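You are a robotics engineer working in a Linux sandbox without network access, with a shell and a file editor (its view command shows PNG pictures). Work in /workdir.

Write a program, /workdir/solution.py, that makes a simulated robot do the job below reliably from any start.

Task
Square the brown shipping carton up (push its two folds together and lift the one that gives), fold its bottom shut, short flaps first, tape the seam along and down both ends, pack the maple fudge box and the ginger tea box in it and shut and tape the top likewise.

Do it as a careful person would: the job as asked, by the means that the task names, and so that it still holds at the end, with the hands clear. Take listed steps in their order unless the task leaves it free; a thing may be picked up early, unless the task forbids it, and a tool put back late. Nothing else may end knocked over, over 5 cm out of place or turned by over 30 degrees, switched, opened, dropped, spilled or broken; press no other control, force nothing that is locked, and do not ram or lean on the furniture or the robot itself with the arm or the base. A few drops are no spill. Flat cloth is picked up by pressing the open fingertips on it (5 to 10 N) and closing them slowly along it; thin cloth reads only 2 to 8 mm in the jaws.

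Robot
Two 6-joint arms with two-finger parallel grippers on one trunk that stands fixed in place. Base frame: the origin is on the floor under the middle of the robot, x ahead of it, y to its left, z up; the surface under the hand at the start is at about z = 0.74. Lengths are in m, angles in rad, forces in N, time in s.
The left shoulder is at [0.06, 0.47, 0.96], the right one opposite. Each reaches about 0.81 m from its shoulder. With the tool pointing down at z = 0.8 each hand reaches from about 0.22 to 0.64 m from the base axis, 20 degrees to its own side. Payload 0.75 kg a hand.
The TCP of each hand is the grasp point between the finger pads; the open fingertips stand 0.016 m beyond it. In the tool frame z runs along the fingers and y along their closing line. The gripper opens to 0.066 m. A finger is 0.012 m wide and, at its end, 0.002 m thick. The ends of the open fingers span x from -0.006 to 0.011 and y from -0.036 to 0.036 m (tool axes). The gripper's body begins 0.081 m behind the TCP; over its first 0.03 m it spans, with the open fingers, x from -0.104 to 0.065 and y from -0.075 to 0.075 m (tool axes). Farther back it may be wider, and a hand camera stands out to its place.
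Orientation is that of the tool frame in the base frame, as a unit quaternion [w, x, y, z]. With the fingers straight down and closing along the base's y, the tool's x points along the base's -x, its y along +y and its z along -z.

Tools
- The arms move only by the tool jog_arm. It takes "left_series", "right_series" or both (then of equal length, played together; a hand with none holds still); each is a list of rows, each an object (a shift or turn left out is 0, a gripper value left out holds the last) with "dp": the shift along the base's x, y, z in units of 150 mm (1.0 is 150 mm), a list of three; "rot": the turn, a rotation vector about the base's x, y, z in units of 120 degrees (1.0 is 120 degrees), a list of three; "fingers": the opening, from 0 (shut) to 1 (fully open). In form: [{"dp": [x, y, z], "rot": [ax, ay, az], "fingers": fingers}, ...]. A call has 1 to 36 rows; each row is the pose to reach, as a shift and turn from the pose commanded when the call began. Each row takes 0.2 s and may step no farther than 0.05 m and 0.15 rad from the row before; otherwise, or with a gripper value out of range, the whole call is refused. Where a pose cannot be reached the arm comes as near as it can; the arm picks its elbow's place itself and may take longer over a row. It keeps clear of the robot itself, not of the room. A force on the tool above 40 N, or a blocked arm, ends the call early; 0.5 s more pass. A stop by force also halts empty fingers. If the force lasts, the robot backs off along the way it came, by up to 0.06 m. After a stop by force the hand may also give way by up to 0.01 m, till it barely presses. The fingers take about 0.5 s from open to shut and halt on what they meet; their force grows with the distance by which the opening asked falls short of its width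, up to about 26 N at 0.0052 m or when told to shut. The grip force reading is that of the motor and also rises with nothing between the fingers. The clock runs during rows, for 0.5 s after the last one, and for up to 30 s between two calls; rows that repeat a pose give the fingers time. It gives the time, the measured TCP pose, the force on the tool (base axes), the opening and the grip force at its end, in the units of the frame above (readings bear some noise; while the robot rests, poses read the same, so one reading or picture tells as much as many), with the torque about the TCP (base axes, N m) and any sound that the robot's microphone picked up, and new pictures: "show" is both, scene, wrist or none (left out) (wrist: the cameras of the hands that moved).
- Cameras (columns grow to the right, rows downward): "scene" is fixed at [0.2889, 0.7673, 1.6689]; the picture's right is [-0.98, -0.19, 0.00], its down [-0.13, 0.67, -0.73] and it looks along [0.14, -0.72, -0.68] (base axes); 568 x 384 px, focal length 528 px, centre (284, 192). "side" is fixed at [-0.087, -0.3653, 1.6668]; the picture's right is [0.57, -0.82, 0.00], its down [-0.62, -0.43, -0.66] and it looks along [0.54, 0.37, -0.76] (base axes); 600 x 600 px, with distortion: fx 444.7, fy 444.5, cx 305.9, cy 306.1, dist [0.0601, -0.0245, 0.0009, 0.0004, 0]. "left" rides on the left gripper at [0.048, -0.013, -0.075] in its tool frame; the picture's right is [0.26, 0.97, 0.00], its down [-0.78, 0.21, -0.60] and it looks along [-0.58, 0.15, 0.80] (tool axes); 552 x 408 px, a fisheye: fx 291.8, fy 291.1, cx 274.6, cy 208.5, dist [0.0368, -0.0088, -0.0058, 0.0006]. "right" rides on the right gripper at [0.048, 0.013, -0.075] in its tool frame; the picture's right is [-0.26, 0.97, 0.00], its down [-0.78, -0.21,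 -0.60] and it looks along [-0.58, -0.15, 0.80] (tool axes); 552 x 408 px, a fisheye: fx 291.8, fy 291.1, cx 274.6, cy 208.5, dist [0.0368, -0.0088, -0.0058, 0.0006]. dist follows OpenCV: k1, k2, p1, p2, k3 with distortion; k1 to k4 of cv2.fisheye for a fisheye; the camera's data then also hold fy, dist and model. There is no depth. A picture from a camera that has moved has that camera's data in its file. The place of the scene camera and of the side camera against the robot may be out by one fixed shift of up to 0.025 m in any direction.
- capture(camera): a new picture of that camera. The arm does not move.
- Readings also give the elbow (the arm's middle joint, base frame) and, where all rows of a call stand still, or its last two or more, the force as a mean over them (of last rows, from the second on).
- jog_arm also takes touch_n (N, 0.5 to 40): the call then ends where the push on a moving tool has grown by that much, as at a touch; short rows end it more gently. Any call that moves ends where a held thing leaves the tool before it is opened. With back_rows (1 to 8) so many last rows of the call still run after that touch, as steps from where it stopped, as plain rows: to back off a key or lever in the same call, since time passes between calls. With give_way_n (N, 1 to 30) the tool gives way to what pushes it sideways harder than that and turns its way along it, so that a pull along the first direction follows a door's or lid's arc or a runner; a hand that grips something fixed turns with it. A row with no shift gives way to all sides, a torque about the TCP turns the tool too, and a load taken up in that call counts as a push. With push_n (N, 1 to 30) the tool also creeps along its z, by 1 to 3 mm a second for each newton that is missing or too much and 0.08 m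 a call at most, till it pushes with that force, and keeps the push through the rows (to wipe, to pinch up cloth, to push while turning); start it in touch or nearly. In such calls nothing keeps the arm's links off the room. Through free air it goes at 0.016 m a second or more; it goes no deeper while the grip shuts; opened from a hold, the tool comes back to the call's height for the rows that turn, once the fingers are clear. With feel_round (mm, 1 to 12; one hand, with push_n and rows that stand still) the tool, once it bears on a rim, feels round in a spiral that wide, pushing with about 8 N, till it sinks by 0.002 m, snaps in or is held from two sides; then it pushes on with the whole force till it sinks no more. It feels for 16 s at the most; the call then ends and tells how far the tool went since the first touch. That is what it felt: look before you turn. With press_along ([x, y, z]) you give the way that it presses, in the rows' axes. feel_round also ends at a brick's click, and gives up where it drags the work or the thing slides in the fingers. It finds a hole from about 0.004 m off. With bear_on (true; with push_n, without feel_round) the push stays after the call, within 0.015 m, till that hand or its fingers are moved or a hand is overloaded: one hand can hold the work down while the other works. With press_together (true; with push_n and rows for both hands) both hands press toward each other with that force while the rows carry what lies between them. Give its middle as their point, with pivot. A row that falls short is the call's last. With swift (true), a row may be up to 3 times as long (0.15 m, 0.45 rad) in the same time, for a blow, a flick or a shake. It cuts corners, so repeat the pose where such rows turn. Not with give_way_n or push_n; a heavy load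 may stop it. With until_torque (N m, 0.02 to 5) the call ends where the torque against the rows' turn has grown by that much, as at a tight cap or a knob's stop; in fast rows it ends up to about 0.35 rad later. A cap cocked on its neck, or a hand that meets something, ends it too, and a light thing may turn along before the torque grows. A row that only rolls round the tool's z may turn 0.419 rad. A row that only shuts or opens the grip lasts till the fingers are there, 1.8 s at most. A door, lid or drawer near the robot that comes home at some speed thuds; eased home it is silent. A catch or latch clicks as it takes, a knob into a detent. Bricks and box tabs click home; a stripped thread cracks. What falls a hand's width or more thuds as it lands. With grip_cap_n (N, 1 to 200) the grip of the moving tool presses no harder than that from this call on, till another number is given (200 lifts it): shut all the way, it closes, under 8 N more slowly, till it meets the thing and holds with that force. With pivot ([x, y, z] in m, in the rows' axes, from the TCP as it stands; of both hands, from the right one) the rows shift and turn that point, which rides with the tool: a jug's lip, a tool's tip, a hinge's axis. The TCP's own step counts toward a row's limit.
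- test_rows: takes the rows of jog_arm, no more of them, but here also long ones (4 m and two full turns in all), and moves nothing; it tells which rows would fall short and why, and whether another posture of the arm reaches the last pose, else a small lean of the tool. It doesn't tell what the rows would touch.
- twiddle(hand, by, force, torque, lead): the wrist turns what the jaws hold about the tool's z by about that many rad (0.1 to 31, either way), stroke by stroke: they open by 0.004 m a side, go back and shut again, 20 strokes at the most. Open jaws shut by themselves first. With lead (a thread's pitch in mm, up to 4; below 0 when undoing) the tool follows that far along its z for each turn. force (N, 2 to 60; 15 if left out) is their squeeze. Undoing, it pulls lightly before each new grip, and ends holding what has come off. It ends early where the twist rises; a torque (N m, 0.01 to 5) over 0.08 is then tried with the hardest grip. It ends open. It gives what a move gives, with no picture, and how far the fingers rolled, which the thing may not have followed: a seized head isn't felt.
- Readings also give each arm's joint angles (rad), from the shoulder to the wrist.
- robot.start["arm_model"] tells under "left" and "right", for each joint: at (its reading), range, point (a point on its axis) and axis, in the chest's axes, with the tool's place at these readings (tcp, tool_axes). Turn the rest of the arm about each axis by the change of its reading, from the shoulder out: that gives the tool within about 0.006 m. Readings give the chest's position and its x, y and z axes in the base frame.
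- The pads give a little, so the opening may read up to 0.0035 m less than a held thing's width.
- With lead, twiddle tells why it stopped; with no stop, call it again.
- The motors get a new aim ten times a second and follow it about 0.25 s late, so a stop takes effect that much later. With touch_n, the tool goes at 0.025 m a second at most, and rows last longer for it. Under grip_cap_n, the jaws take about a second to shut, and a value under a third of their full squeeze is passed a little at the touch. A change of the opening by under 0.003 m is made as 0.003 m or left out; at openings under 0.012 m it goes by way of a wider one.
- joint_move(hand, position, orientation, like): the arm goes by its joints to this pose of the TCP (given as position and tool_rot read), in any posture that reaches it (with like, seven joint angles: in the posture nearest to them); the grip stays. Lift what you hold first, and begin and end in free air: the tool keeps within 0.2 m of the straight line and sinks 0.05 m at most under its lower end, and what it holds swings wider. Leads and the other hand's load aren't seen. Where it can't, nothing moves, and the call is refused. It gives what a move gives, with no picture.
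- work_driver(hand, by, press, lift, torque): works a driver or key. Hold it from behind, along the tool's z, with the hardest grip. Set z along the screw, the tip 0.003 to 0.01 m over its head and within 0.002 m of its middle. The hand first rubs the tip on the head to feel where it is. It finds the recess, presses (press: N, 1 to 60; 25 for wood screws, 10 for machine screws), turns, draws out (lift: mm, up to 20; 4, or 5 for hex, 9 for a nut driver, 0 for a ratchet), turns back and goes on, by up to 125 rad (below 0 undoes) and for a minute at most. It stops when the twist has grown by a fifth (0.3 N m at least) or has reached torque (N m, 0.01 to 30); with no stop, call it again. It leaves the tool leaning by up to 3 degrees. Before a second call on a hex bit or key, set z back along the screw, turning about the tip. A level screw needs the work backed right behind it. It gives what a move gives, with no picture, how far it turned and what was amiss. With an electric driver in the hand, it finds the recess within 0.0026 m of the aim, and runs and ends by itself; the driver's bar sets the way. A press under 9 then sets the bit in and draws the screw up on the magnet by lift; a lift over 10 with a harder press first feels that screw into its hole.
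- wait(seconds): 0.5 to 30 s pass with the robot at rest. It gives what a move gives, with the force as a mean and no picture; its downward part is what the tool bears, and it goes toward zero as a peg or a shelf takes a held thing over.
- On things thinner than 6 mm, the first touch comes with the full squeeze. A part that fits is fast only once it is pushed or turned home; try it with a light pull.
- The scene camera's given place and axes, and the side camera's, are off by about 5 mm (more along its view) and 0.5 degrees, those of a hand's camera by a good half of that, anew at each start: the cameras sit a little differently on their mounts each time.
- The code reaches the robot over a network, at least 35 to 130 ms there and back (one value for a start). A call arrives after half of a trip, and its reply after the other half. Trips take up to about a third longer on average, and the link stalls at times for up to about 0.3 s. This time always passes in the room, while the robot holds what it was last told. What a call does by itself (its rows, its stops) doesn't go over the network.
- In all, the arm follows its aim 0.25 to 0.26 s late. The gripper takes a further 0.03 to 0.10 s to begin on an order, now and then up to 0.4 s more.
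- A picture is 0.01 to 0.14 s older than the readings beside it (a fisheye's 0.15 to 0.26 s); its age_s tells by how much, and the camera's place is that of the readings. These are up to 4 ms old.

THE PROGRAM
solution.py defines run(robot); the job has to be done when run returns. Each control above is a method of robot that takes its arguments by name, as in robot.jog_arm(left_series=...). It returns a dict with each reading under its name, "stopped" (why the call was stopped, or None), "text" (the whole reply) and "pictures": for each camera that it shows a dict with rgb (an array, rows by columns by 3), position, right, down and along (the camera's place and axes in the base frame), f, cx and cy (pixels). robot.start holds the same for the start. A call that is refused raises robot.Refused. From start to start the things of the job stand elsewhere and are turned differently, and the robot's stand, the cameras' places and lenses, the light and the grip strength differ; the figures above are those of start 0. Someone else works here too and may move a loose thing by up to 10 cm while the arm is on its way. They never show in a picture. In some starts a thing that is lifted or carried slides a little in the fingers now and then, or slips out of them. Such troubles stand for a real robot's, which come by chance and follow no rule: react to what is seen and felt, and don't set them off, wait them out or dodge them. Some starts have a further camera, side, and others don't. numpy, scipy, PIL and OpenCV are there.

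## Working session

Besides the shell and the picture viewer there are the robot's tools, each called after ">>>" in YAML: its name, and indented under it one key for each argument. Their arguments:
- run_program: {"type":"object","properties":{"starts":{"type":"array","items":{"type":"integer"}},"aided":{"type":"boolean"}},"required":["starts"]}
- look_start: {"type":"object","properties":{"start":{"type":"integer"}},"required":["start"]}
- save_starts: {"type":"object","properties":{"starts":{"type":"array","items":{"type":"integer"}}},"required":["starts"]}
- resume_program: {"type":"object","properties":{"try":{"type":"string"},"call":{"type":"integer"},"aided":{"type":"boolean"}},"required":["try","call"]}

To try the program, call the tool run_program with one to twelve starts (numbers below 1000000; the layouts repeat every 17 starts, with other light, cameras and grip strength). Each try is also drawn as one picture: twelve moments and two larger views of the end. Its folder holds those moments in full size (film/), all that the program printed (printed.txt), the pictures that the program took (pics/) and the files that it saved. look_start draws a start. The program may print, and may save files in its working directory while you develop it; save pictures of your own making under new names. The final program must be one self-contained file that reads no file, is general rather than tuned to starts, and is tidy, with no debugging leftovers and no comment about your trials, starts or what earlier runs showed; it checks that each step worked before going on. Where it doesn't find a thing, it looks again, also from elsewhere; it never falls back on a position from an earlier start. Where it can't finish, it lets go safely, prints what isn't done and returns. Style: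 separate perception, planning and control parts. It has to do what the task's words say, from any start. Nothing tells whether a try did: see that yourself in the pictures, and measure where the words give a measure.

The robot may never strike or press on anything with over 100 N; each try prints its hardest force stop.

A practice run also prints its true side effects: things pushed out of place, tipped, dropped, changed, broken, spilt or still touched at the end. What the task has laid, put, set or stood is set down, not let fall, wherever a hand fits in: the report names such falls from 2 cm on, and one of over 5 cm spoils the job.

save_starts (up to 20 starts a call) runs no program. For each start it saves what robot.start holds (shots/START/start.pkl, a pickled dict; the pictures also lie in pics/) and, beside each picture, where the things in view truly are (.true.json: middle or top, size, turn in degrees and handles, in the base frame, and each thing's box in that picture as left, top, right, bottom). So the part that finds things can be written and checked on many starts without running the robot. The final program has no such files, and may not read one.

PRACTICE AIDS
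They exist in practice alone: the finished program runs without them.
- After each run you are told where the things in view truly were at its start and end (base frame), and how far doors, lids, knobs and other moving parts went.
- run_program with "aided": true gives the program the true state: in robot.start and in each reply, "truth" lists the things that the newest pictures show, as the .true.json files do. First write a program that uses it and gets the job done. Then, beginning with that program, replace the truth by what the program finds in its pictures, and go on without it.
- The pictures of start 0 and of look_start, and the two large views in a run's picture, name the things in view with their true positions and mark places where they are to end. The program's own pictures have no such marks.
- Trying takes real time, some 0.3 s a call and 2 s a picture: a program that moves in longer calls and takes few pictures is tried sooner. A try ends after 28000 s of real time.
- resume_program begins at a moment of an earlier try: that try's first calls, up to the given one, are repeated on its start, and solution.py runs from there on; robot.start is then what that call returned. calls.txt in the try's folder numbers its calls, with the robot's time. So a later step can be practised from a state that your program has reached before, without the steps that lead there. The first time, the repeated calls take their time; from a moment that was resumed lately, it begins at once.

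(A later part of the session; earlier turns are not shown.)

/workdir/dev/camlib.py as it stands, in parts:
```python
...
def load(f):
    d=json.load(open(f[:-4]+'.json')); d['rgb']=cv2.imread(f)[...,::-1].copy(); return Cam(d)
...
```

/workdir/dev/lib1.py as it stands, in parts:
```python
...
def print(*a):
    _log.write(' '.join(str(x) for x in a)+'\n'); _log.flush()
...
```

```bash
cd /workdir; ls; ls dev
```

```text
L
__pycache__
dev
pics
runs
shots
solution.py
start0
sumtruth.py
v
camlib.py
e1.py
e10.py
e11.py
e12.py
e13.py
e14.py
e15.py
e2.py
e3.py
e4.py
e5.py
e6.py
e7.py
e8.py
e9.py
g1.py
id1.py
id2.py
id3.pkl
id3.py
id4.py
id5.py
id6.py
last.sh
lib0.py
lib1.py
mk.sh
mont.py
pl.py
st.py
t1.py
tops.py
```

```bash
cd /workdir/dev; cat lib1.py; echo ------; cat st.py; echo ------; cat e14.py; cat mk.sh last.sh
```

```text
import numpy as np, cv2, json, pickle, time
from scipy.spatial.transform import Rotation as Rot
np.set_printoptions(precision=4, suppress=True, linewidth=200)
_log=open('log.txt','w')
def print(*a):
    _log.write(' '.join(str(x) for x in a)+'\n'); _log.flush()
A=lambda *x: np.array(x,float)
X,Y,Z=np.eye(3); rad=np.radians; deg=np.degrees; norm=np.linalg.norm
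def unit(v): v=np.asarray(v,float); return v/norm(v)
def q2R(q): return Rot.from_quat([q[1],q[2],q[3],q[0]]).as_matrix()
def R2q(R): q=Rot.from_matrix(R).as_quat(); return [float(q[i]) for i in(3,0,1,2)]
def rv(v): return Rot.from_rotvec(v).as_matrix()
def logR(R): return Rot.from_matrix(R).as_rotvec()
def Rz(a): c,s=np.cos(a),np.sin(a); return np.array([[c,-s,0],[s,c,0],[0,0,1.]])
def Ry(a): c,s=np.cos(a),np.sin(a); return np.array([[c,0,s],[0,1.,0],[-s,0,c]])
def frame(z,y): z=unit(z); y=np.asarray(y,float); y=unit(y-z*(y@z)); return np.c_[np.cross(y,z),y,z]
def framex(z,x): z=unit(z); x=np.asarray(x,float); x=unit(x-z*(x@z)); return np.c_[x,np.cross(z,x),z]
def cs(a,u,v): return u*np.cos(rad(a))+v*np.sin(rad(a))
def ii(v): return '('+','.join(str(int(round(x))) for x in v)+')'
def mm(v): return ii(1000*np.asarray(v))
SH={'left':A(0.06,0.47,0.96),'right':A(0.06,-0.47,0.96)}
LO=A(-3.05,-1.81,.04,-3.05,-1.83,-3.05); HI=A(3.05,1.22,3.1,3.05,2.19,3.05)
def fk(h,q):
    s=1 if h=='right' else -1; B=Rz(s*q[0]); F=Ry(q[1]+q[2]); R=B@F@Rz(s*q[3])@Ry(q[4])@Rz(s*q[5])
    return SH[h]+B@(Ry(q[1])@A(.06,0,.3)+F@A(0,0,.3))+.1997*R[:,2],R
def wrap(a): return (a+np.pi)%(2*np.pi)-np.pi
def ik(h,p,R,near=None):
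    s=1 if h=='right' else -1; w=p-0.1997*R[:,2]-SH[h]; a=np.arctan2(w[1],w[0]); L1=np.hypot(.06,.3); L2=.3; d=min(norm(w),L1+L2-1e-4)
    e=np.arccos((d*d-L1*L1-L2*L2)/(2*L1*L2)); up=np.arctan2(np.hypot(w[0],w[1]),w[2])-np.arctan2(L2*np.sin(e),L1+L2*np.cos(e)); o=np.arctan2(.06,.3)
    M=(Rz(a)@Ry(up+e)).T@R
    q=A(s*a,up-o,e+o,s*np.arctan2(M[1,2],M[0,2]),np.arccos(np.clip(M[2,2],-1,1)),s*np.arctan2(M[2,1],-M[2,0]))
    if near is not None:
        f=A(*q[:3],wrap(q[3]+np.pi),-q[4],wrap(q[5]+np.pi))
        if norm(f-near)<norm(q-near): return f
    return q
def reach(h,p,R): return norm(p-0.1997*R[:,2]-SH[h])
def jac(h,q):
    s=1 if h=='right' else -1; B=Rz(s*q[0]); F=B@Ry(q[1]+q[2]); G=F@Rz(s*q[3]); z=(G@Ry(q[4]))[:,2]
    e=B@Ry(q[1])@A(.06,0,.3); w=e+.3*F[:,2]; p=w+.1997*z; ax=np.array([s*Z,B[:,1],B[:,1],s*F[:,2],G[:,1],s*z])
    return np.c_[np.cross(ax,p-np.array([0*Z,0*Z,e,w,w,w])),ax].T
def branch(h,poses,near=None):
    """start joints of the wrist posture that follows the poses best, and the margin it keeps"""
    q0=ik(h,*poses[0][:2]); best=[]
    for q in(q0,A(*q0[:3],wrap(q0[3]+np.pi),-q0[4],wrap(q0[5]+np.pi))):
        Q=[q]
        for a,c in zip(poses,poses[1:]):
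            t=logR(c[1]@a[1].T); n=int(max(norm(t)/.1,norm(c[0]-a[0])/.02))+1
            for j in range(1,n+1): Q.append(ik(h,a[0]+(c[0]-a[0])*j/n,rv(t*j/n)@a[1],Q[-1]))
        Q=np.array(Q); m=min((Q-LO).min(),(HI-Q).min(),abs(Q[:,4]).min()-.1)
        if len(Q)>1 and abs(np.diff(Q,axis=0)).max()>1: m=-1
        best.append((min(m,.25)-(0 if near is None else .01*norm(q-near)),m,q))
    _,m,q=max(best,key=lambda x:x[0]); return q,m
SIG=A(.25,.3,.84,.11,.5,.1)
class Arm:
    def __init__(s,h): s.h=h; s.off=np.zeros(6); s.trim=np.zeros(3); s.lean=np.zeros(6); s.cmd=None
    def read(s,r):
        h=s.h; s.meas=(A(*r[h+'_position']),q2R(r[h+'_tool_rot'])); s.q=ik(h,*s.meas,A(*r[h+'_joint angles'])[[0,1,3,4,5,6]])
        s.F=A(*r[h+'_force']); s.M=A(*r[h+'_wrist_torque']); s.gap=r[h+'_finger_gap']
        J=jac(h,s.q); s.tau=J.T@np.r_[s.F,s.M]; s.f=np.linalg.lstsq(J[:3].T/SIG[:,None],s.tau/SIG,rcond=None)[0]
        if s.cmd is None: s.cmd=s.meas; s.aim=s.pose; s.qa=s.q+s.off
    @property
    def pose(s): return fk(s.h,s.q+s.off)
    @property
    def p(s): return s.pose[0]
    def lag(s):
        q=s.qa; sg=1 if s.h=='right' else -1; F=Ry(q[1]+q[2]); G=F@Rz(sg*q[3]); z=.2*(G@Ry(q[4]))[:,2]; M=np.cross(z,-Z)
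        a=.06*np.cos(q[1])+.3*np.sin(q[1]); f=.3*F[0,2]; m3=65*M@F[:,2]; m4=22*M@G[:,1]
        ep=A(-2.5,4.5,0,m3-3.5,m4-4,-3.5); em=A(2.5,70*a+66*f+27*z[0],55*f+4*z[0],m3+3.5,m4+4,3.5)
        return ((ep+em)/2+s.lean*(ep-em)/2)/1e3
    def order(s,p,R):
        q=ik(s.h,p+s.trim,R,s.qa); s.lean=np.clip(s.lean+(q-s.qa)/.002,-1,1); s.qa=q; s.aim=(p,R)
        return fk(s.h,q-s.off-s.lag())
class Stop(Exception): pass
def run(robot):
    try: main(robot)
    except Stop as e: print('STOP',e)
class Counted:
    def __init__(s,r,b): s.__dict__.update(r=r,b=b)
    def __getattr__(s,k):
        f=getattr(s.r,k)
        def g(**kw): s.b.dump(); r=f(**kw); s.b.n+=1; return r
        return g
class Bot:
    def dump(s):
        pickle.dump((s.n,{h:(m.cmd,m.trim,m.q,m.tau,m.lag()) for h,m in s.a.items()},s.T,s.V),s.f); s.f.flush()
    def __init__(s,robot,off=None,res=None):
        s.r=Counted(robot,s); s.n=0; s.strict=True; s.V={}; s.f=open('state.pkl','wb'); s.a={h:Arm(h) for h in SH}; s.L,s.R=s.a['left'],s.a['right']; s.T={}; s.quiet=False
        if off: s.L.off,s.R.off=rad(off[0]),rad(off[1])
        if res:
            f=open('/workdir/runs/%s/state.pkl'%res[0],'rb')
            while s.n<res[1]: s.n,st,s.T,s.V=pickle.load(f)
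        s.note(robot.start)
        if res:
            for h,m in s.a.items():
                m.cmd,m.trim=st[h][:2]; c=ik(h,*m.cmd,m.q); m.qa=c+m.off; m.lean=np.clip((c+m.lag()-m.q)/.003,-1,1); m.qa=c+m.off+m.lag(); p,R=fk(h,m.qa); m.aim=(p-m.trim,R)
        import atexit; atexit.register(s.dump)
    def note(s,r):
        for t in r.get('truth',[]) or []: s.T[t['name'].replace('brown shipping carton ','')]=t
        if r.get('truth'): s.fresh={t['name'].replace('brown shipping carton ','') for t in r['truth']}
        if 'left_position' in r:
            s.last=r
            for a in s.a.values(): a.read(r)
        return r
    def extra(s,r,tag):
        ex=[l for l in r['text'].split('\n') if not l.startswith(('left_','right_','chest','time','right joints','left joints','stops so far'))]
        if ex: print('  !',tag,' | '.join(ex).replace('the force on the tool changed by as much as was asked; the commanded pose now lies on the row\'s line, as far along as the tool got','touch').replace('approached as far as the arm can','').replace('(1 is at the shoulder)','')[:200])
    def send(s,rows,tag='',**kw):
        a={}
        for h,L in rows.items():
            p0,R0=s.a[h].cmd; a[h+'_series']=[dict(dp=((p-p0)/.15).tolist(),rot=(logR(R@R0.T)/rad(120)).tolist(),**({} if g is None else {'fingers':float(g)})) for p,R,g in L]
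        r=s.note(s.r.jog_arm(**a,**kw)); s.extra(r,tag); bad=r['stopped'] or 'out of reach' in r['text']
        for h,L in rows.items():
            m=s.a[h]
            if not bad: m.cmd=L[-1][:2]; continue
            if "row's line" in r['text']:
                P=[m.cmd]+[x[:2] for x in L]; best=None
                for (p0,R0),(p1,R1) in zip(P,P[1:]):
                    d=p1-p0; t=np.clip((m.meas[0]-p0)@d/max(d@d,1e-12),0,1); e=norm(p0+t*d-m.meas[0])
                    if best is None or e<best[0]: best=(e,(p0+t*d,rv(t*logR(R1@R0.T))@R0))
                m.cmd=best[1]
            else: m.cmd=m.meas
            m.aim=m.pose; m.qa=m.q+m.off
        return r,bad
    def go(s,step=0.026,astep=0.1,tag='',left=None,right=None,settle=0,**kw):
        paths={h:(v if isinstance(v,list) else [v]) for h,v in(('left',left),('right',right)) if v is not None}
        rows={h:[] for h in paths}
        for i in range(max(map(len,paths.values()))):
            W={h:P[min(i,len(P)-1)] for h,P in paths.items()}
            k=max(1,*[int(np.ceil(max(norm(w[0]-s.a[h].aim[0])/step,norm(logR(w[1]@s.a[h].aim[1].T))/astep))) for h,w in W.items()])
            for h,w in W.items():
                m=s.a[h]; p0,R0=m.aim; t=logR(w[1]@R0.T)
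                if reach(h,w[0],w[1])>.6: print('  ! far',h,round(reach(h,w[0],w[1]),3))
                for j in range(1,k+1): rows[h].append((*m.order(p0+(w[0]-p0)*j/k,rv(t*j/k)@R0),w[2] if len(w)>2 else None))
        n=len(next(iter(rows.values()))); i=0; aims={h:s.a[h].aim for h in rows}
        while i<n:
            j=min(n,i+36)
            for h in rows:
                for k in range(i,j):
                    if norm(logR(rows[h][k][1]@s.a[h].cmd[1].T))>2.0: j=k; break
            r,bad=s.send({h:L[i:j] for h,L in rows.items()},tag,**kw); i=j
            if bad and s.strict: [s.show(h,tag,aims[h]) for h in rows]; s.cap('scene'); raise Stop()
            if bad: break
        if settle and not bad: s.settle(list(rows),settle)
        if not s.quiet:
            for h in rows: s.show(h,tag,aims[h])
        return r
    def settle(s,hs,n=3,tol=.0015):
        for i in range(n):
            rows={}
            for h in hs:
                m=s.a[h]; e=m.aim[0]-m.p
                if norm(e)<tol: continue
                m.trim=np.clip(m.trim+.8*e,-.015,.015); rows[h]=[(*m.order(*m.aim),None)]
            if not rows: break
            s.send(rows)
            if s.quiet is None: print('   settle',[mm(s.a[h].p-s.a[h].aim[0]) for h in hs])
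    def show(s,h,tag='',aim=None):
        m=s.a[h]; p,R=m.pose; pt,Rt=aim or m.aim
        print(f"{s.last['time']:.0f} {tag} {h[0]} p{mm(p)} e{mm(p-pt)} r{ii(deg(logR(R@Rt.T)))} f{ii(m.f)} g{m.gap*1000:.1f}")
    def jm(s,h,p,R,q=None):
        m=s.a[h]; q=ik(h,p,R) if q is None else q; m.lean=np.sign(q-m.q); m.qa=q; m.aim=(p,R); c=q-m.off-m.lag(); m.cmd=fk(h,c)
        r=s.note(s.r.joint_move(hand=h,position=m.cmd[0].tolist(),orientation=R2q(m.cmd[1]),like=np.insert(c,2,0).tolist())); s.extra(r,'jm')
        if not s.quiet: s.show(h,'jm')
    def enter(s,h,poses):
        q,m=branch(h,poses,s.a[h].q); print('  enter',h[0],ii(deg(q)),'margin %.2f'%m); s.a[h].trim=np.zeros(3); s.jm(h,*poses[0][:2],q)
    def cap(s,*cc):
        for c in cc: r=s.note(s.r.capture(camera=c))
        return r['pictures'][c]
    def wait(s,t=.6): return s.note(s.r.wait(seconds=t))
    def angles(s): return {k:v['now'] for k,v in s.T.items() if 'now' in v}
def lookpose(h,t,ray,d,up=None):
    s=1 if h=='right' else -1; camp=A(0.048,0.013*s,-0.075); c=unit([-0.40,-0.11*s,0.91])
    Ft=framex(c,[-1,-0.26*s,0]); ray=unit(ray); Fw=framex(ray,Z if up is None else up); R=Fw@Ft.T
    return A(*t)-ray*d-R@camp,R
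def tip(p,R,y=0,g=None,z=0.016,x=0.002): return (p-R@A(x,y,z),R,g)
def cframe(b):
    """front wall hinge-line centre, u (left->right), w (bottom->top), n (front->back)"""
    T=b.T; p0,p1=(A(*T['front %s flap'%k]['pivot']) for k in('bottom','top')); o=(p0+p1)/2
    w=-unit(T['right wall']['axis']); u=unit(A(*T['back wall']['pivot'])-A(*T['left wall']['pivot'])); return o,u,w,np.cross(u,w)
def C(b):
    a=b.angles(); f=lambda k:a.get(k,-99); o,u,w,n=cframe(b); old=[k for k in('front bottom flap','front top flap','right wall','back wall','left wall') if k not in b.fresh]
    print('    C',mm(o),'u',ii(100*u),'w',ii(100*w),'wall',f('right wall'),'bot',ii([f(k+' bottom flap') for k in('left','right','front','back')]),'top',ii([f(k+' top flap') for k in('left','right','front','back')]),'stale%d'%len(old) if old else '')
OFF={16:([1.3,.3,-.2,-3.8,-.9,-1.5],[-.3,-.3,.3,.6,0,1.4]),13:([.3,-.1,.3,-.8,-.7,.2],[-.9,-.1,.3,2.5,-.2,1.1]),4:([-.1,.3,-.8,.3,.7,3.6],[-1.4,-.1,-.3,3.3,1.4,-1.1])}
------
TZ=.74
def flatv(v): return unit(v*A(1,1,0))
def up(P,d): return (P[0]+d,*P[1:])
def grip(P,g): return (P[0],P[1],g)
def look(b):
    old=b.fresh=set()
    for c in('scene','side'):
        try: b.cap(c)
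        except Exception: pass
def move_tray(b,d):
    t=b.T['treat tray']; c=A(*t['centre']); u=cs(t['yaw'],X,Y); v=np.cross(Z,u); e=unit(d)
    k=min(.103/abs(e@u),.133/abs(e@v)); a,bb=k*e@u,k*e@v
    if abs(bb)>.09: p=c+np.clip(a,-.07,.07)*u+.133*np.sign(bb)*v; n=v
    else: p=c+.103*np.sign(a)*u; n=u
    p[2]=.742; R=frame(-Z,n*np.sign(n[1]))
    b.jm('left',*tip(p+.1*Z,R)[:2]); b.go(left=[tip(p+.05*Z,R,g=.4),tip(p+.002*Z,R)],step=.015)
    b.go(left=[tip(p+.002*Z,R,g=0)]*3); b.go(left=tip(p+d+.002*Z,R),step=.01); p=p+d
    b.go(left=[tip(p+.003*Z,R,g=.4)]*2+[tip(p+.15*Z,R)],step=.02)
def square(b):
    c,u,v,_=cframe(b); c[2]=TZ; u=flatv(u); v=np.cross(Z,u)
    Lf=c-.11*u; H=c+.11*u+.0035*Z; Rf=c+.26*u
    RL=framex(cs(44,u,-Z),-v); RR=framex(cs(50,-u,-Z),-v)
    yl=.0025*np.sign(RL[2,1]); yr=.0075*np.sign(RR[2,1])
    tl=lambda p,g=None:tip(p,RL,yl,g); tr=lambda p,g=None:tip(p,RR,yr,g)
    b.enter('left',[tl(Lf-.015*u+.12*Z),tl(Lf)]); b.enter('right',[tr(Rf+.015*u+.12*Z),tr(Rf),tr(c+.12*Z)])
    b.go(left=tl(Lf-.012*u+.015*Z,0),right=tr(Rf+.012*u+.02*Z,.15),step=.015,settle=2)
    b.go(left=tl(Lf-.012*u+.002*Z),right=tr(Rf+.012*u+.0086*Z),step=.003)
    b.go(left=tl(Lf+.002*Z),right=tr(Rf+.009*Z),step=.003)
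    for a,d in((3,30),(5,45),(10,45),(20,36),(45,20),(70,12),(98,10)):
        b.go(left=tl(Lf+d*2e-4*u+.002*Z),right=[tr(H+(.15-x*7e-5)*cs(x,u,Z)-d*u/1e3) for x in([a-12,a] if a>40 else [a])],step=.005); C(b)
        if a-b.angles()['right wall']>22: raise Stop('no give')
    b.go(left=tl(Lf-.015*u+.004*Z),right=tr(H+.141*cs(108,u,Z)-.006*u),step=.004); C(b)
    b.go(left=[tl(Lf-.05*u+.02*Z),tl(Lf-.16*u+.15*Z)],step=.015); C(b)
    H=cframe(b)[0]+.11*u+.0018*Z
    b.go(right=[tr(H+.146*cs(x,u,Z)-.003*u) for x in(118,128,136)],step=.006); C(b)
    b.go(right=[tr(H+r*cs(x,u,Z)) for x,r in((125,.149),(110,.15),(95,.152),(80,.158),(70,.2))],step=.008); look(b); C(b)
def quarter(b,m,u,m2,ang,off=np.zeros(3),lift=.045,sq=.012):
    """m: carton centre, u: level long axis (left->right), turn by ang about -u, centre goes to m2"""
    f=np.cross(Z,u); P={}
    for h,s in(('left',1),('right',-1)):
        t=rv(u*rad(ang/2))@Z; R=framex(cs(40,s*u,-t),t)
        def pose(k,d,R=R,s=s):
            Q=rv(-u*rad(ang*k)); return tip(m+(m2-m)*k+lift*Z*np.sin(np.pi*k)+Q@(off-s*u*(.1135+d)),Q@R,g=1,x=.008)
        P[h]=[up(pose(0,.05),.12*Z),pose(0,.03),pose(0,.005),pose(0,-sq)]+[up(pose(k,-sq),.012*Z) for k in np.linspace(0,1,7)]+[pose(1,-sq),pose(1,.01),pose(1,.04),up(pose(1,.06),.12*Z)]
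        b.enter(h,P[h])
    S=lambda i,j:{h:P[h][i:j] for h in P}
    b.go(**S(1,3),step=.02,settle=2); b.go(**S(3,4),step=.004); C(b)
    b.go(**S(4,8),step=.008); C(b); b.cap('scene'); b.go(**S(8,11),step=.008); C(b); b.go(**S(11,13),step=.004); C(b); b.go(**S(13,15),step=.02); look(b); C(b)
def centre(b): o,u,w,n=cframe(b); return (o+A(*b.T['back wall']['centre']))/2,flatv(u)
def drag(b,goal):
    for i in range(3):
        c,u,v,_=cframe(b); c[2]=TZ; u=flatv(u); C(b)
        if norm(c-goal)<.012 and abs(u[0])<.04: return
        P=lambda c,u,z,g=1:tip(c+.06*u+(.012+z)*Z,framex(cs(65,-u,-Z),-u),g=g,x=-.004)
        b.enter('right',[P(c,u,.07),P(goal,-Y,0)]); b.go(right=P(c,u,.01),step=.015,settle=1); b.go(right=P(c,u,-.005),step=.004)
        b.go(right=P(goal,-Y,-.005),step=.008,astep=.04); b.go(right=P(goal,-Y,.07),step=.02)
def stand_up(b,m2):
    m,u=centre(b); w=np.cross(Z,u); e=A(*b.T['back bottom flap']['pivot'])-.06*w+.05*u; R=framex(cs(20,w,-u),u)
    yaw=np.arctan2(w[1],w[0]); hh=(e[2]-TZ)/2
    def P(k,g=None,z=.004):
        a=rad(90*k); Q=Rz(-yaw*k)@rv(-u*a); c=m+(m2-m)*k; c[2]=TZ+z+hh*np.cos(a)+.1255*np.sin(a); return c+Q@(e-m),Q@R,g
    path=[P(k) for k in np.linspace(1/6,1,9)]; R0=rv(-u*rad(15))@R; pre=(e-.06*R0[:,2],R0,.7)
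    b.enter('right',[up(pre,.05*Z)]+path); b.go(right=[pre]*2,settle=2); b.go(right=(e,R0),step=.01); b.go(right=[(e,R0,0)]*3); C(b)
    b.go(right=path[:5],step=.01); C(b); b.go(right=path[5:]+[P(1,z=-.001)],step=.01); C(b)
    b.go(right=[P(1,.5,0)]*2+[up(P(1),.05*Z),up(P(1),.06*Z-.15*Y)],step=.015); look(b); C(b)
def upright(b):
    o,u,w,n=cframe(b); m=(o+A(*b.T['back wall']['centre']))/2; u=flatv(u); return m,u,np.cross(Z,u)
------
def main(robot):
    b=Bot(robot,OFF[4],('025_start4',74)); b.quiet=True; look(b)
    m,u,f=upright(b)
    def P(s,a,r=.055):
        R=framex(cs(30+max(a,0)*.18+max(a-115,0)*.6,s*u,-Z),Z); return tip(m+.047*Z-s*.11*u+r*cs(a,Z,s*u)+.0035*cs(a-90,Z,s*u)-.008*X,R,g=0,x=-.004 if a>40 else .004)
    both=lambda L:dict(left=[P(1,a) for a in L],right=[P(-1,a) for a in L])
    for T in([15],[30,15],[30]*4):
        b.go(**both([30,60,90,112]),step=.01); C(b)
        for t in T: b.wait(t)
        C(b); b.show('right'); b.go(**both([90,60,35]),step=.01); C(b)
    b.quiet=False
    for L in([60,90,115,128],[140],[152]): b.go(**both(L),step=.007); C(b)
    b.cap('scene'); b.go(**both([130,110,90,60,35]),step=.01); C(b); print('calls',b.n)
#!/bin/bash
cd /workdir/dev; cat "$@" > ../solution.py; python3 -m py_compile ../solution.py && echo built
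#!/bin/bash
cd /workdir/runs; d=$(ls -d */ | tail -1); ln -sfn /workdir/runs/$d /workdir/L; echo $d $(date +%T); ls $d/pics/*.png | xargs -n1 basename | sed 's/.png//' | tr '\n' ' '; echo; cut -c1-${1:-220} $d/log.txt
```

```bash
cd /workdir; ls runs; cat dev/e15.py; cat dev/pl.py; cat dev/camlib.py; ls shots/4/pics; python3 -c "
import json
t=json.load(open('shots/4/pics/000_scene.true.json'))
for x in (t if isinstance(t,list) else t.get('things',t)): print(x)
"
```

```text
002_start3
003_start14
004_start3
005_start3
006_start3
007_start3
008_start15
009_start15
010_start13
010_start16
010_start4
011_start13
012_start13
013_start7
014_start13
015_start13
016_start13
017_start13
018_start13
019_start13
020_start4
021_start13
022_start4
023_start4
024_start4
025_start4
026_start4
def run(robot):
    b=Bot(robot,OFF[13]); S=[]
    p=A(.42,.1,.9); R0=framex(Y,Z)
    b.enter('right',[(p,R0)]); b.enter('left',[lookpose('left',p-.08*Y,[.2,-.1,-1],.3,up=-Y)])
    for a,g in((0,1),(0,0),(90,0),(180,0)):
        b.go(right=[(p,rv(Y*rad(-11+a))@R0,g)]*4); b.wait(); pic=b.cap('left'); S.append((pic,b.L.meas,b.L.pose,b.R.pose))
    pickle.dump(S,open('id.pkl','wb'))
import sys
exec(open('lib1.py').read().replace("_log=open('log.txt','w')","_log=sys.stdout")); exec(open('st.py').read())
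import numpy as np, cv2, json
class Cam:
    def __init__(s,d):
        s.p=np.array(d['position'],float); R=np.c_[d['right'],d['down'],d['along']]; u,_,vt=np.linalg.svd(R); s.R=u@vt
        s.f=d['f']; s.fy=d.get('fy',d['f']); s.cx=d['cx']; s.cy=d['cy']; s.k=d.get('dist'); s.model=d.get('model'); s.rgb=d.get('rgb')
    def proj(s,P):
        c=(np.asarray(P,float)-s.p)@s.R; x,y,z=c[...,0],c[...,1],c[...,2]; k=s.k
        if s.model=='fisheye':
            r=np.hypot(x,y)+1e-12; t=np.arctan2(r,z); t2=t*t; td=t*(1+t2*(k[0]+t2*(k[1]+t2*(k[2]+t2*k[3])))); a,b=x/r*td,y/r*td
        else:
            a,b=x/z,y/z
            if k is not None:
                r2=a*a+b*b; g=1+r2*(k[0]+r2*(k[1]+r2*k[4])); a,b=a*g+2*k[2]*a*b+k[3]*(r2+2*a*a),b*g+k[2]*(r2+2*b*b)+2*k[3]*a*b
        return np.stack([s.f*a+s.cx,s.fy*b+s.cy],-1)
    def ray(s,uv):
        uv=np.asarray(uv,float).reshape(-1,1,2); K=np.array([[s.f,0,s.cx],[0,s.fy,s.cy],[0,0,1]])
        if s.model=='fisheye': n=cv2.fisheye.undistortPoints(uv,K,np.array(s.k,float))
        else: n=cv2.undistortPoints(uv,K,None if s.k is None else np.array(s.k,float))
        n=np.c_[n.reshape(-1,2),np.ones(len(uv))]@s.R.T; return n/np.linalg.norm(n,axis=1,keepdims=True)
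    def onz(s,uv,z): d=s.ray(uv); return s.p+d*((z-s.p[2])/d[:,2:])
def load(f):
    d=json.load(open(f[:-4]+'.json')); d['rgb']=cv2.imread(f)[...,::-1].copy(); return Cam(d)
def ortho(c,o,u,v,w,h,res):
    a,b=np.meshgrid(np.arange(w)*res,np.arange(h)*res); P=np.array(o)+a[...,None]*np.array(u)+b[...,None]*np.array(v)
    m=c.proj(P).astype(np.float32); return cv2.remap(c.rgb,m[...,0],m[...,1],cv2.INTER_CUBIC)
def grid(im,step):
    im=im.copy(); o=im.copy()
    o[::step]=(0,255,255); o[:,::step]=(0,255,255); o[::step*5]=(0,0,255); o[:,::step*5]=(0,0,255); return cv2.addWeighted(im,0.6,o,0.4,0)
def save(n,im): cv2.imwrite('/workdir/v/'+n+'.png',im[...,::-1])
000_left.json
000_left.png
000_left.true.json
000_right.json
000_right.png
000_right.true.json
000_scene.json
000_scene.png
000_scene.true.json
000_side.json
000_side.png
000_side.true.json
{'name': 'brown shipping carton', 'centre': [0.447, -0.125, 0.742], 'size': [0.22, 0.101, 0.004], 'yaw': -91.0, 'tilt': 0, 'foot_top_z': [0.74, 0.743], 'box': [229, 222, 297, 261]}
{'name': 'maple fudge box', 'centre': [0.535, 0.16, 0.78], 'size': [0.135, 0.048, 0.072], 'yaw': -136.0, 'tilt': 0, 'foot_top_z': [0.744, 0.816], 'box': [138, 256, 180, 291]}
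{'name': 'brown shipping carton inside', 'top': [0.403, -0.124, 0.818], 'size': [0.208, 0.138], 'yaw': -91.0}
{'name': 'ginger tea box', 'centre': [0.454, 0.244, 0.779], 'size': [0.125, 0.052, 0.07], 'yaw': -136.0, 'tilt': 0, 'foot_top_z': [0.744, 0.814], 'box': [137, 296, 181, 336]}
{'name': 'treat tray', 'centre': [0.492, 0.204, 0.745], 'size': [0.21, 0.27, 0.011], 'yaw': -136.0, 'tilt': 0, 'foot_top_z': [0.74, 0.751], 'box': [122, 250, 216, 360]}
{'name': 'brown shipping carton back bottom flap', 'centre': [0.355, -0.273, 0.751], 'handles': [[0.324, -0.308, 0.751]], 'moves': 'turns', 'axis': [-0.03, -1.0, 0.0], 'pivot': [0.393, -0.274, 0.751], 'now': 0.0, 'shut_open': [90.0, 0.0], 'box': [296, 176, 364, 236]}
{'name': 'brown shipping carton front bottom flap', 'centre': [0.359, -0.123, 0.742], 'handles': [[0.33, -0.087, 0.742]], 'moves': 'turns', 'axis': [0.03, 1.0, 0.0], 'pivot': [0.397, -0.124, 0.742], 'now': 0.0, 'shut_open': [90.0, 0.0], 'box': [262, 222, 333, 276]}
{'name': 'brown shipping carton left bottom flap', 'centre': [0.363, -0.088, 0.748], 'handles': [[0.333, -0.111, 0.749]], 'moves': 'turns', 'axis': [-0.03, -1.0, 0.03], 'pivot': [0.402, -0.089, 0.748], 'now': 0.0, 'shut_open': [90.0, 0.0], 'box': [259, 222, 317, 274]}
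{'name': 'brown shipping carton right bottom flap', 'centre': [0.358, -0.308, 0.744], 'handles': [[0.329, -0.283, 0.744]], 'moves': 'turns', 'axis': [0.03, 1.0, -0.03], 'pivot': [0.396, -0.309, 0.744], 'now': -0.0, 'shut_open': [90.0, 0.0]}
{'name': 'brown shipping carton back wall', 'centre': [0.444, -0.275, 0.751], 'moves': 'turns', 'axis': [-1.0, 0.03, 0.0], 'pivot': [0.441, -0.385, 0.749], 'now': 178.0, 'shut_open': [90.0, 0.0], 'box': [266, 160, 342, 223]}
{'name': 'brown shipping carton left wall', 'centre': [0.448, -0.09, 0.748], 'moves': 'turns', 'axis': [-1.0, 0.03, 0.0], 'pivot': [0.446, -0.165, 0.749], 'now': 2.0, 'shut_open': [90.0, 0.0], 'box': [230, 205, 294, 260]}
{'name': 'brown shipping carton right wall', 'centre': [0.443, -0.311, 0.744], 'moves': 'turns', 'axis': [-1.0, 0.03, 0.0], 'pivot': [0.445, -0.235, 0.743], 'now': 2.0, 'shut_open': [90.0, 0.0]}
{'name': 'brown shipping carton left top flap', 'centre': [0.533, -0.092, 0.748], 'handles': [[0.563, -0.093, 0.748]], 'moves': 'turns', 'axis': [0.03, 1.0, -0.03], 'pivot': [0.495, -0.091, 0.748], 'now': 0.0, 'shut_open': [90.0, 0.0], 'box': [225, 193, 267, 240]}
{'name': 'brown shipping carton back top flap', 'centre': [0.532, -0.277, 0.751], 'handles': [[0.562, -0.278, 0.751]], 'moves': 'turns', 'axis': [0.03, 1.0, 0.0], 'pivot': [0.494, -0.276, 0.751], 'now': 0.0, 'shut_open': [90.0, 0.0], 'box': [246, 150, 313, 204]}
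{'name': 'brown shipping carton front top flap', 'centre': [0.536, -0.128, 0.742], 'handles': [[0.566, -0.128, 0.742]], 'moves': 'turns', 'axis': [-0.03, -1.0, 0.0], 'pivot': [0.498, -0.127, 0.742], 'now': 0.0, 'shut_open': [90.0, 0.0]}
{'name': 'brown shipping carton right top flap', 'centre': [0.528, -0.312, 0.744], 'handles': [[0.557, -0.313, 0.744]], 'moves': 'turns', 'axis': [-0.03, -1.0, 0.03], 'pivot': [0.489, -0.311, 0.744], 'now': -0.0, 'shut_open': [90.0, 0.0]}
```

View /workdir/start0/pics/000_side.png

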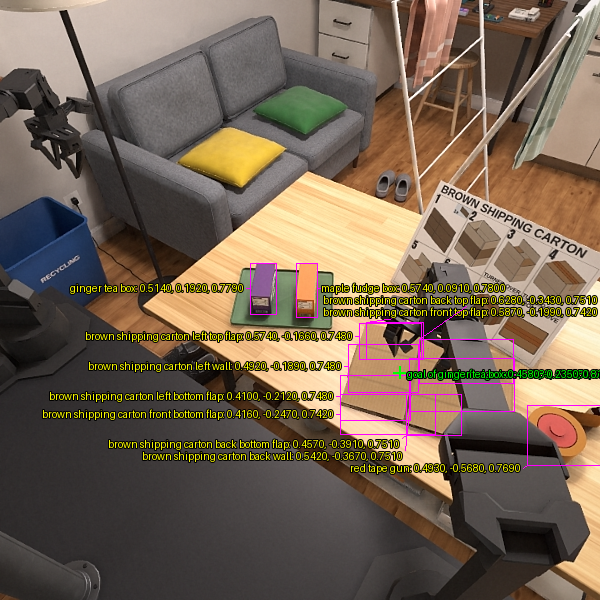

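```bash
cd /workdir; ls -lt v | head -40; ls runs/026_start4 runs/026_start4/pics | head -40; cat runs/026_start4/log.txt | tail -30
```

```text
total 6920
-rw-r--r-- 1 agent agent  713158 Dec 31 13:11 a.png
-rw-r--r-- 1 agent agent 2951332 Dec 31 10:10 scenes1.png
-rw-r--r-- 1 agent agent 3412503 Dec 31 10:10 scenes0.png
runs/026_start4:
calls.txt
film
film.png
log.txt
pics
printed.txt
solution.py
state.pkl

runs/026_start4/pics:
100_right.json
100_right.png
101_scene.json
101_scene.png
102_side.json
102_side.png
126_scene.json
126_scene.png
    C (352,-38,866) u (-1,-100,0) w (0,0,-100) wall 89.7 bot (88,89,3,0) top (0,0,-2,4) 
    C (353,-38,866) u (-1,-100,0) w (0,0,-100) wall 89.7 bot (88,88,3,0) top (0,0,-3,5) 
168  r p(429,-107,930) e(14,-4,19) r(2,0,-3) f(-2,-8,17) g0.0
    C (345,-38,866) u (0,-100,0) w (0,0,-100) wall 89.2 bot (54,55,1,0) top (0,0,2,0) 
    C (351,-38,866) u (-1,-100,0) w (0,0,-100) wall 89.2 bot (88,90,4,0) top (0,0,-3,5) 
    C (353,-38,866) u (0,-100,0) w (0,0,-100) wall 89.2 bot (88,90,4,0) top (0,0,-4,6) 
219  r p(431,-108,929) e(16,-6,18) r(2,0,-3) f(-2,-6,16) g0.0
    C (343,-39,866) u (0,-100,0) w (0,0,-100) wall 88.8 bot (54,55,1,0) top (0,0,2,0) 
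    C (348,-39,866) u (0,-100,0) w (0,0,-100) wall 89.0 bot (89,89,4,0) top (0,0,-2,4) 
    C (349,-39,866) u (0,-100,0) w (0,0,-100) wall 88.9 bot (89,90,5,0) top (0,0,-2,4) 
347  r p(431,-109,929) e(16,-6,18) r(2,0,-3) f(-1,-6,15) g0.0
    C (340,-39,866) u (0,-100,0) w (0,0,-100) wall 88.5 bot (54,55,1,0) top (0,0,2,0) 
352  l p(417,26,902) e(1,-5,4) r(0,0,0) f(-2,0,2) g0.0
352  r p(416,-104,903) e(1,3,5) r(1,0,0) f(-1,0,3) g0.0
    C (341,-39,866) u (0,-100,0) w (0,0,-100) wall 88.5 bot (120,118,-2,-1) top (0,0,1,0) 
354  l p(416,29,893) e(0,-6,3) r(0,0,0) f(-3,0,2) g0.0
354  r p(415,-108,893) e(0,3,4) r(1,0,0) f(-2,1,2) g0.0
    C (340,-39,866) u (0,-100,0) w (0,0,-100) wall 88.6 bot (131,130,-2,-1) top (0,0,2,0) 
354  l p(416,35,886) e(0,-7,3) r(0,0,0) f(-2,0,1) g0.0
354  r p(414,-113,885) e(-1,5,2) r(1,0,0) f(-1,-1,2) g0.0
    C (339,-39,866) u (0,-100,0) w (0,0,-100) wall 88.7 bot (143,141,-2,-1) top (0,0,2,0) 
358  l p(419,59,965) e(3,0,-2) r(0,-1,0) f(3,-2,-2) g0.0
358  r p(417,-134,968) e(2,0,1) r(0,0,0) f(3,1,0) g0.0
    C (339,-38,866) u (0,-100,0) w (0,0,-100) wall 88.4 bot (74,73,-2,-1) top (0,0,2,1) 
calls 94
```

```bash
cd /workdir; cat dev/mont.py; for d in runs/00[2-7]*; do echo $d $(ls $d/pics/*.png | xargs -n1 basename | tr '\n' ' '); done; cat runs/026_start4/printed.txt | head -20
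```

```text
#!/usr/bin/env python3
# mont.py out cols width files...   (file may be name:x0,y0,x1,y1)
import sys,os
from PIL import Image,ImageDraw
out,cols,w=sys.argv[1],int(sys.argv[2]),int(sys.argv[3]); ims=[]
for f in sys.argv[4:]:
    n,_,c=f.partition(':'); im=Image.open(n).convert('RGB')
    if c: im=im.crop(tuple(map(int,c.split(','))))
    im=im.resize((w,int(im.height*w/im.width)),Image.LANCZOS); d=ImageDraw.Draw(im); t=os.path.basename(n)[:-4]
    d.rectangle((0,0,6*len(t)+4,12),fill='black'); d.text((2,0),t,fill='yellow'); ims.append(im)
rows=[ims[i:i+cols] for i in range(0,len(ims),cols)]
W=Image.new('RGB',(w*cols,sum(max(i.height for i in r) for r in rows))); y=0
for r in rows:
    for k,i in enumerate(r): W.paste(i,(k*w,y))
    y+=max(i.height for i in r)
W.save('/workdir/v/'+out+'.png')
runs/002_start3 000_left.png 000_right.png 000_scene.png 000_side.png 001_right.png 002_right.png 003_right.png 004_right.png 006_right.png 007_right.png 008_right.png 010_right.png 011_right.png 012_right.png 014_right.png 015_right.png 016_scene.png 017_side.png 018_left.png
runs/003_start14 000_left.png 000_right.png 000_scene.png 000_side.png 003_right.png 003_scene.png 004_right.png 004_scene.png 005_side.png 009_right.png 009_scene.png 010_side.png 011_right.png 011_scene.png 012_right.png 012_scene.png 013_right.png 013_scene.png 014_right.png 014_scene.png 015_right.png 015_scene.png 016_right.png 016_scene.png 017_side.png 018_right.png 018_scene.png 019_right.png 019_scene.png 020_right.png 020_scene.png 021_side.png 022_right.png 022_scene.png 023_right.png 023_scene.png 024_right.png 024_scene.png 025_side.png
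runs/004_start3 000_left.png 000_right.png 000_scene.png 000_side.png 003_scene.png 009_right.png 009_scene.png 010_right.png 010_scene.png 011_left.png 012_scene.png 013_left.png 014_scene.png 015_scene.png 016_scene.png 017_left.png 018_scene.png 019_left.png 020_scene.png 021_left.png 022_scene.png 023_left.png 024_scene.png 025_scene.png 026_left.png
runs/005_start3 000_left.png 000_right.png 000_scene.png 000_side.png 003_scene.png 006_right.png 006_scene.png 007_right.png 007_scene.png 008_left.png 009_scene.png 010_left.png 011_scene.png 012_scene.png 013_scene.png 014_left.png 015_scene.png 016_left.png 017_scene.png 018_left.png 019_scene.png 020_left.png 021_scene.png 022_scene.png 023_left.png
runs/006_start3 028_left.png 029_scene.png 030_scene.png 031_scene.png 032_scene.png 033_scene.png 034_scene.png 035_left.png 036_scene.png 037_left.png 038_scene.png 039_left.png 040_scene.png 041_left.png 042_scene.png 043_scene.png 044_left.png
runs/007_start3 029_left.png 030_scene.png 031_scene.png 032_scene.png 033_scene.png 034_scene.png 035_scene.png 036_left.png 037_scene.png 038_left.png 039_scene.png 040_left.png 041_scene.png 042_left.png 043_scene.png 044_scene.png 045_scene.png 046_scene.png 047_left.png
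```

View /workdir/runs/026_start4/pics/126_scene.png

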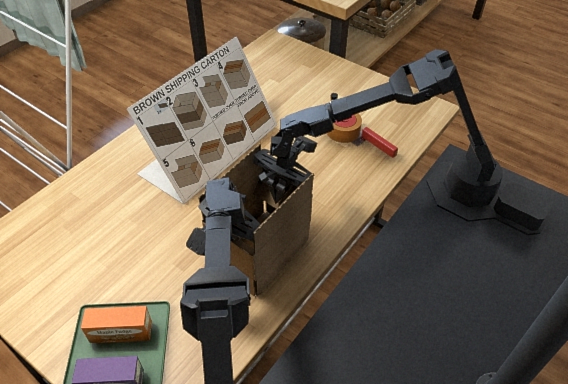

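```bash
cd /workdir; P=runs/002_start3/pics; python3 dev/mont.py a 3 552 $P/001_right.png $P/002_right.png $P/003_right.png $P/006_right.png $P/007_right.png $P/008_right.png $P/010_right.png $P/012_right.png $P/014_right.png
```

```text
(no output)
```

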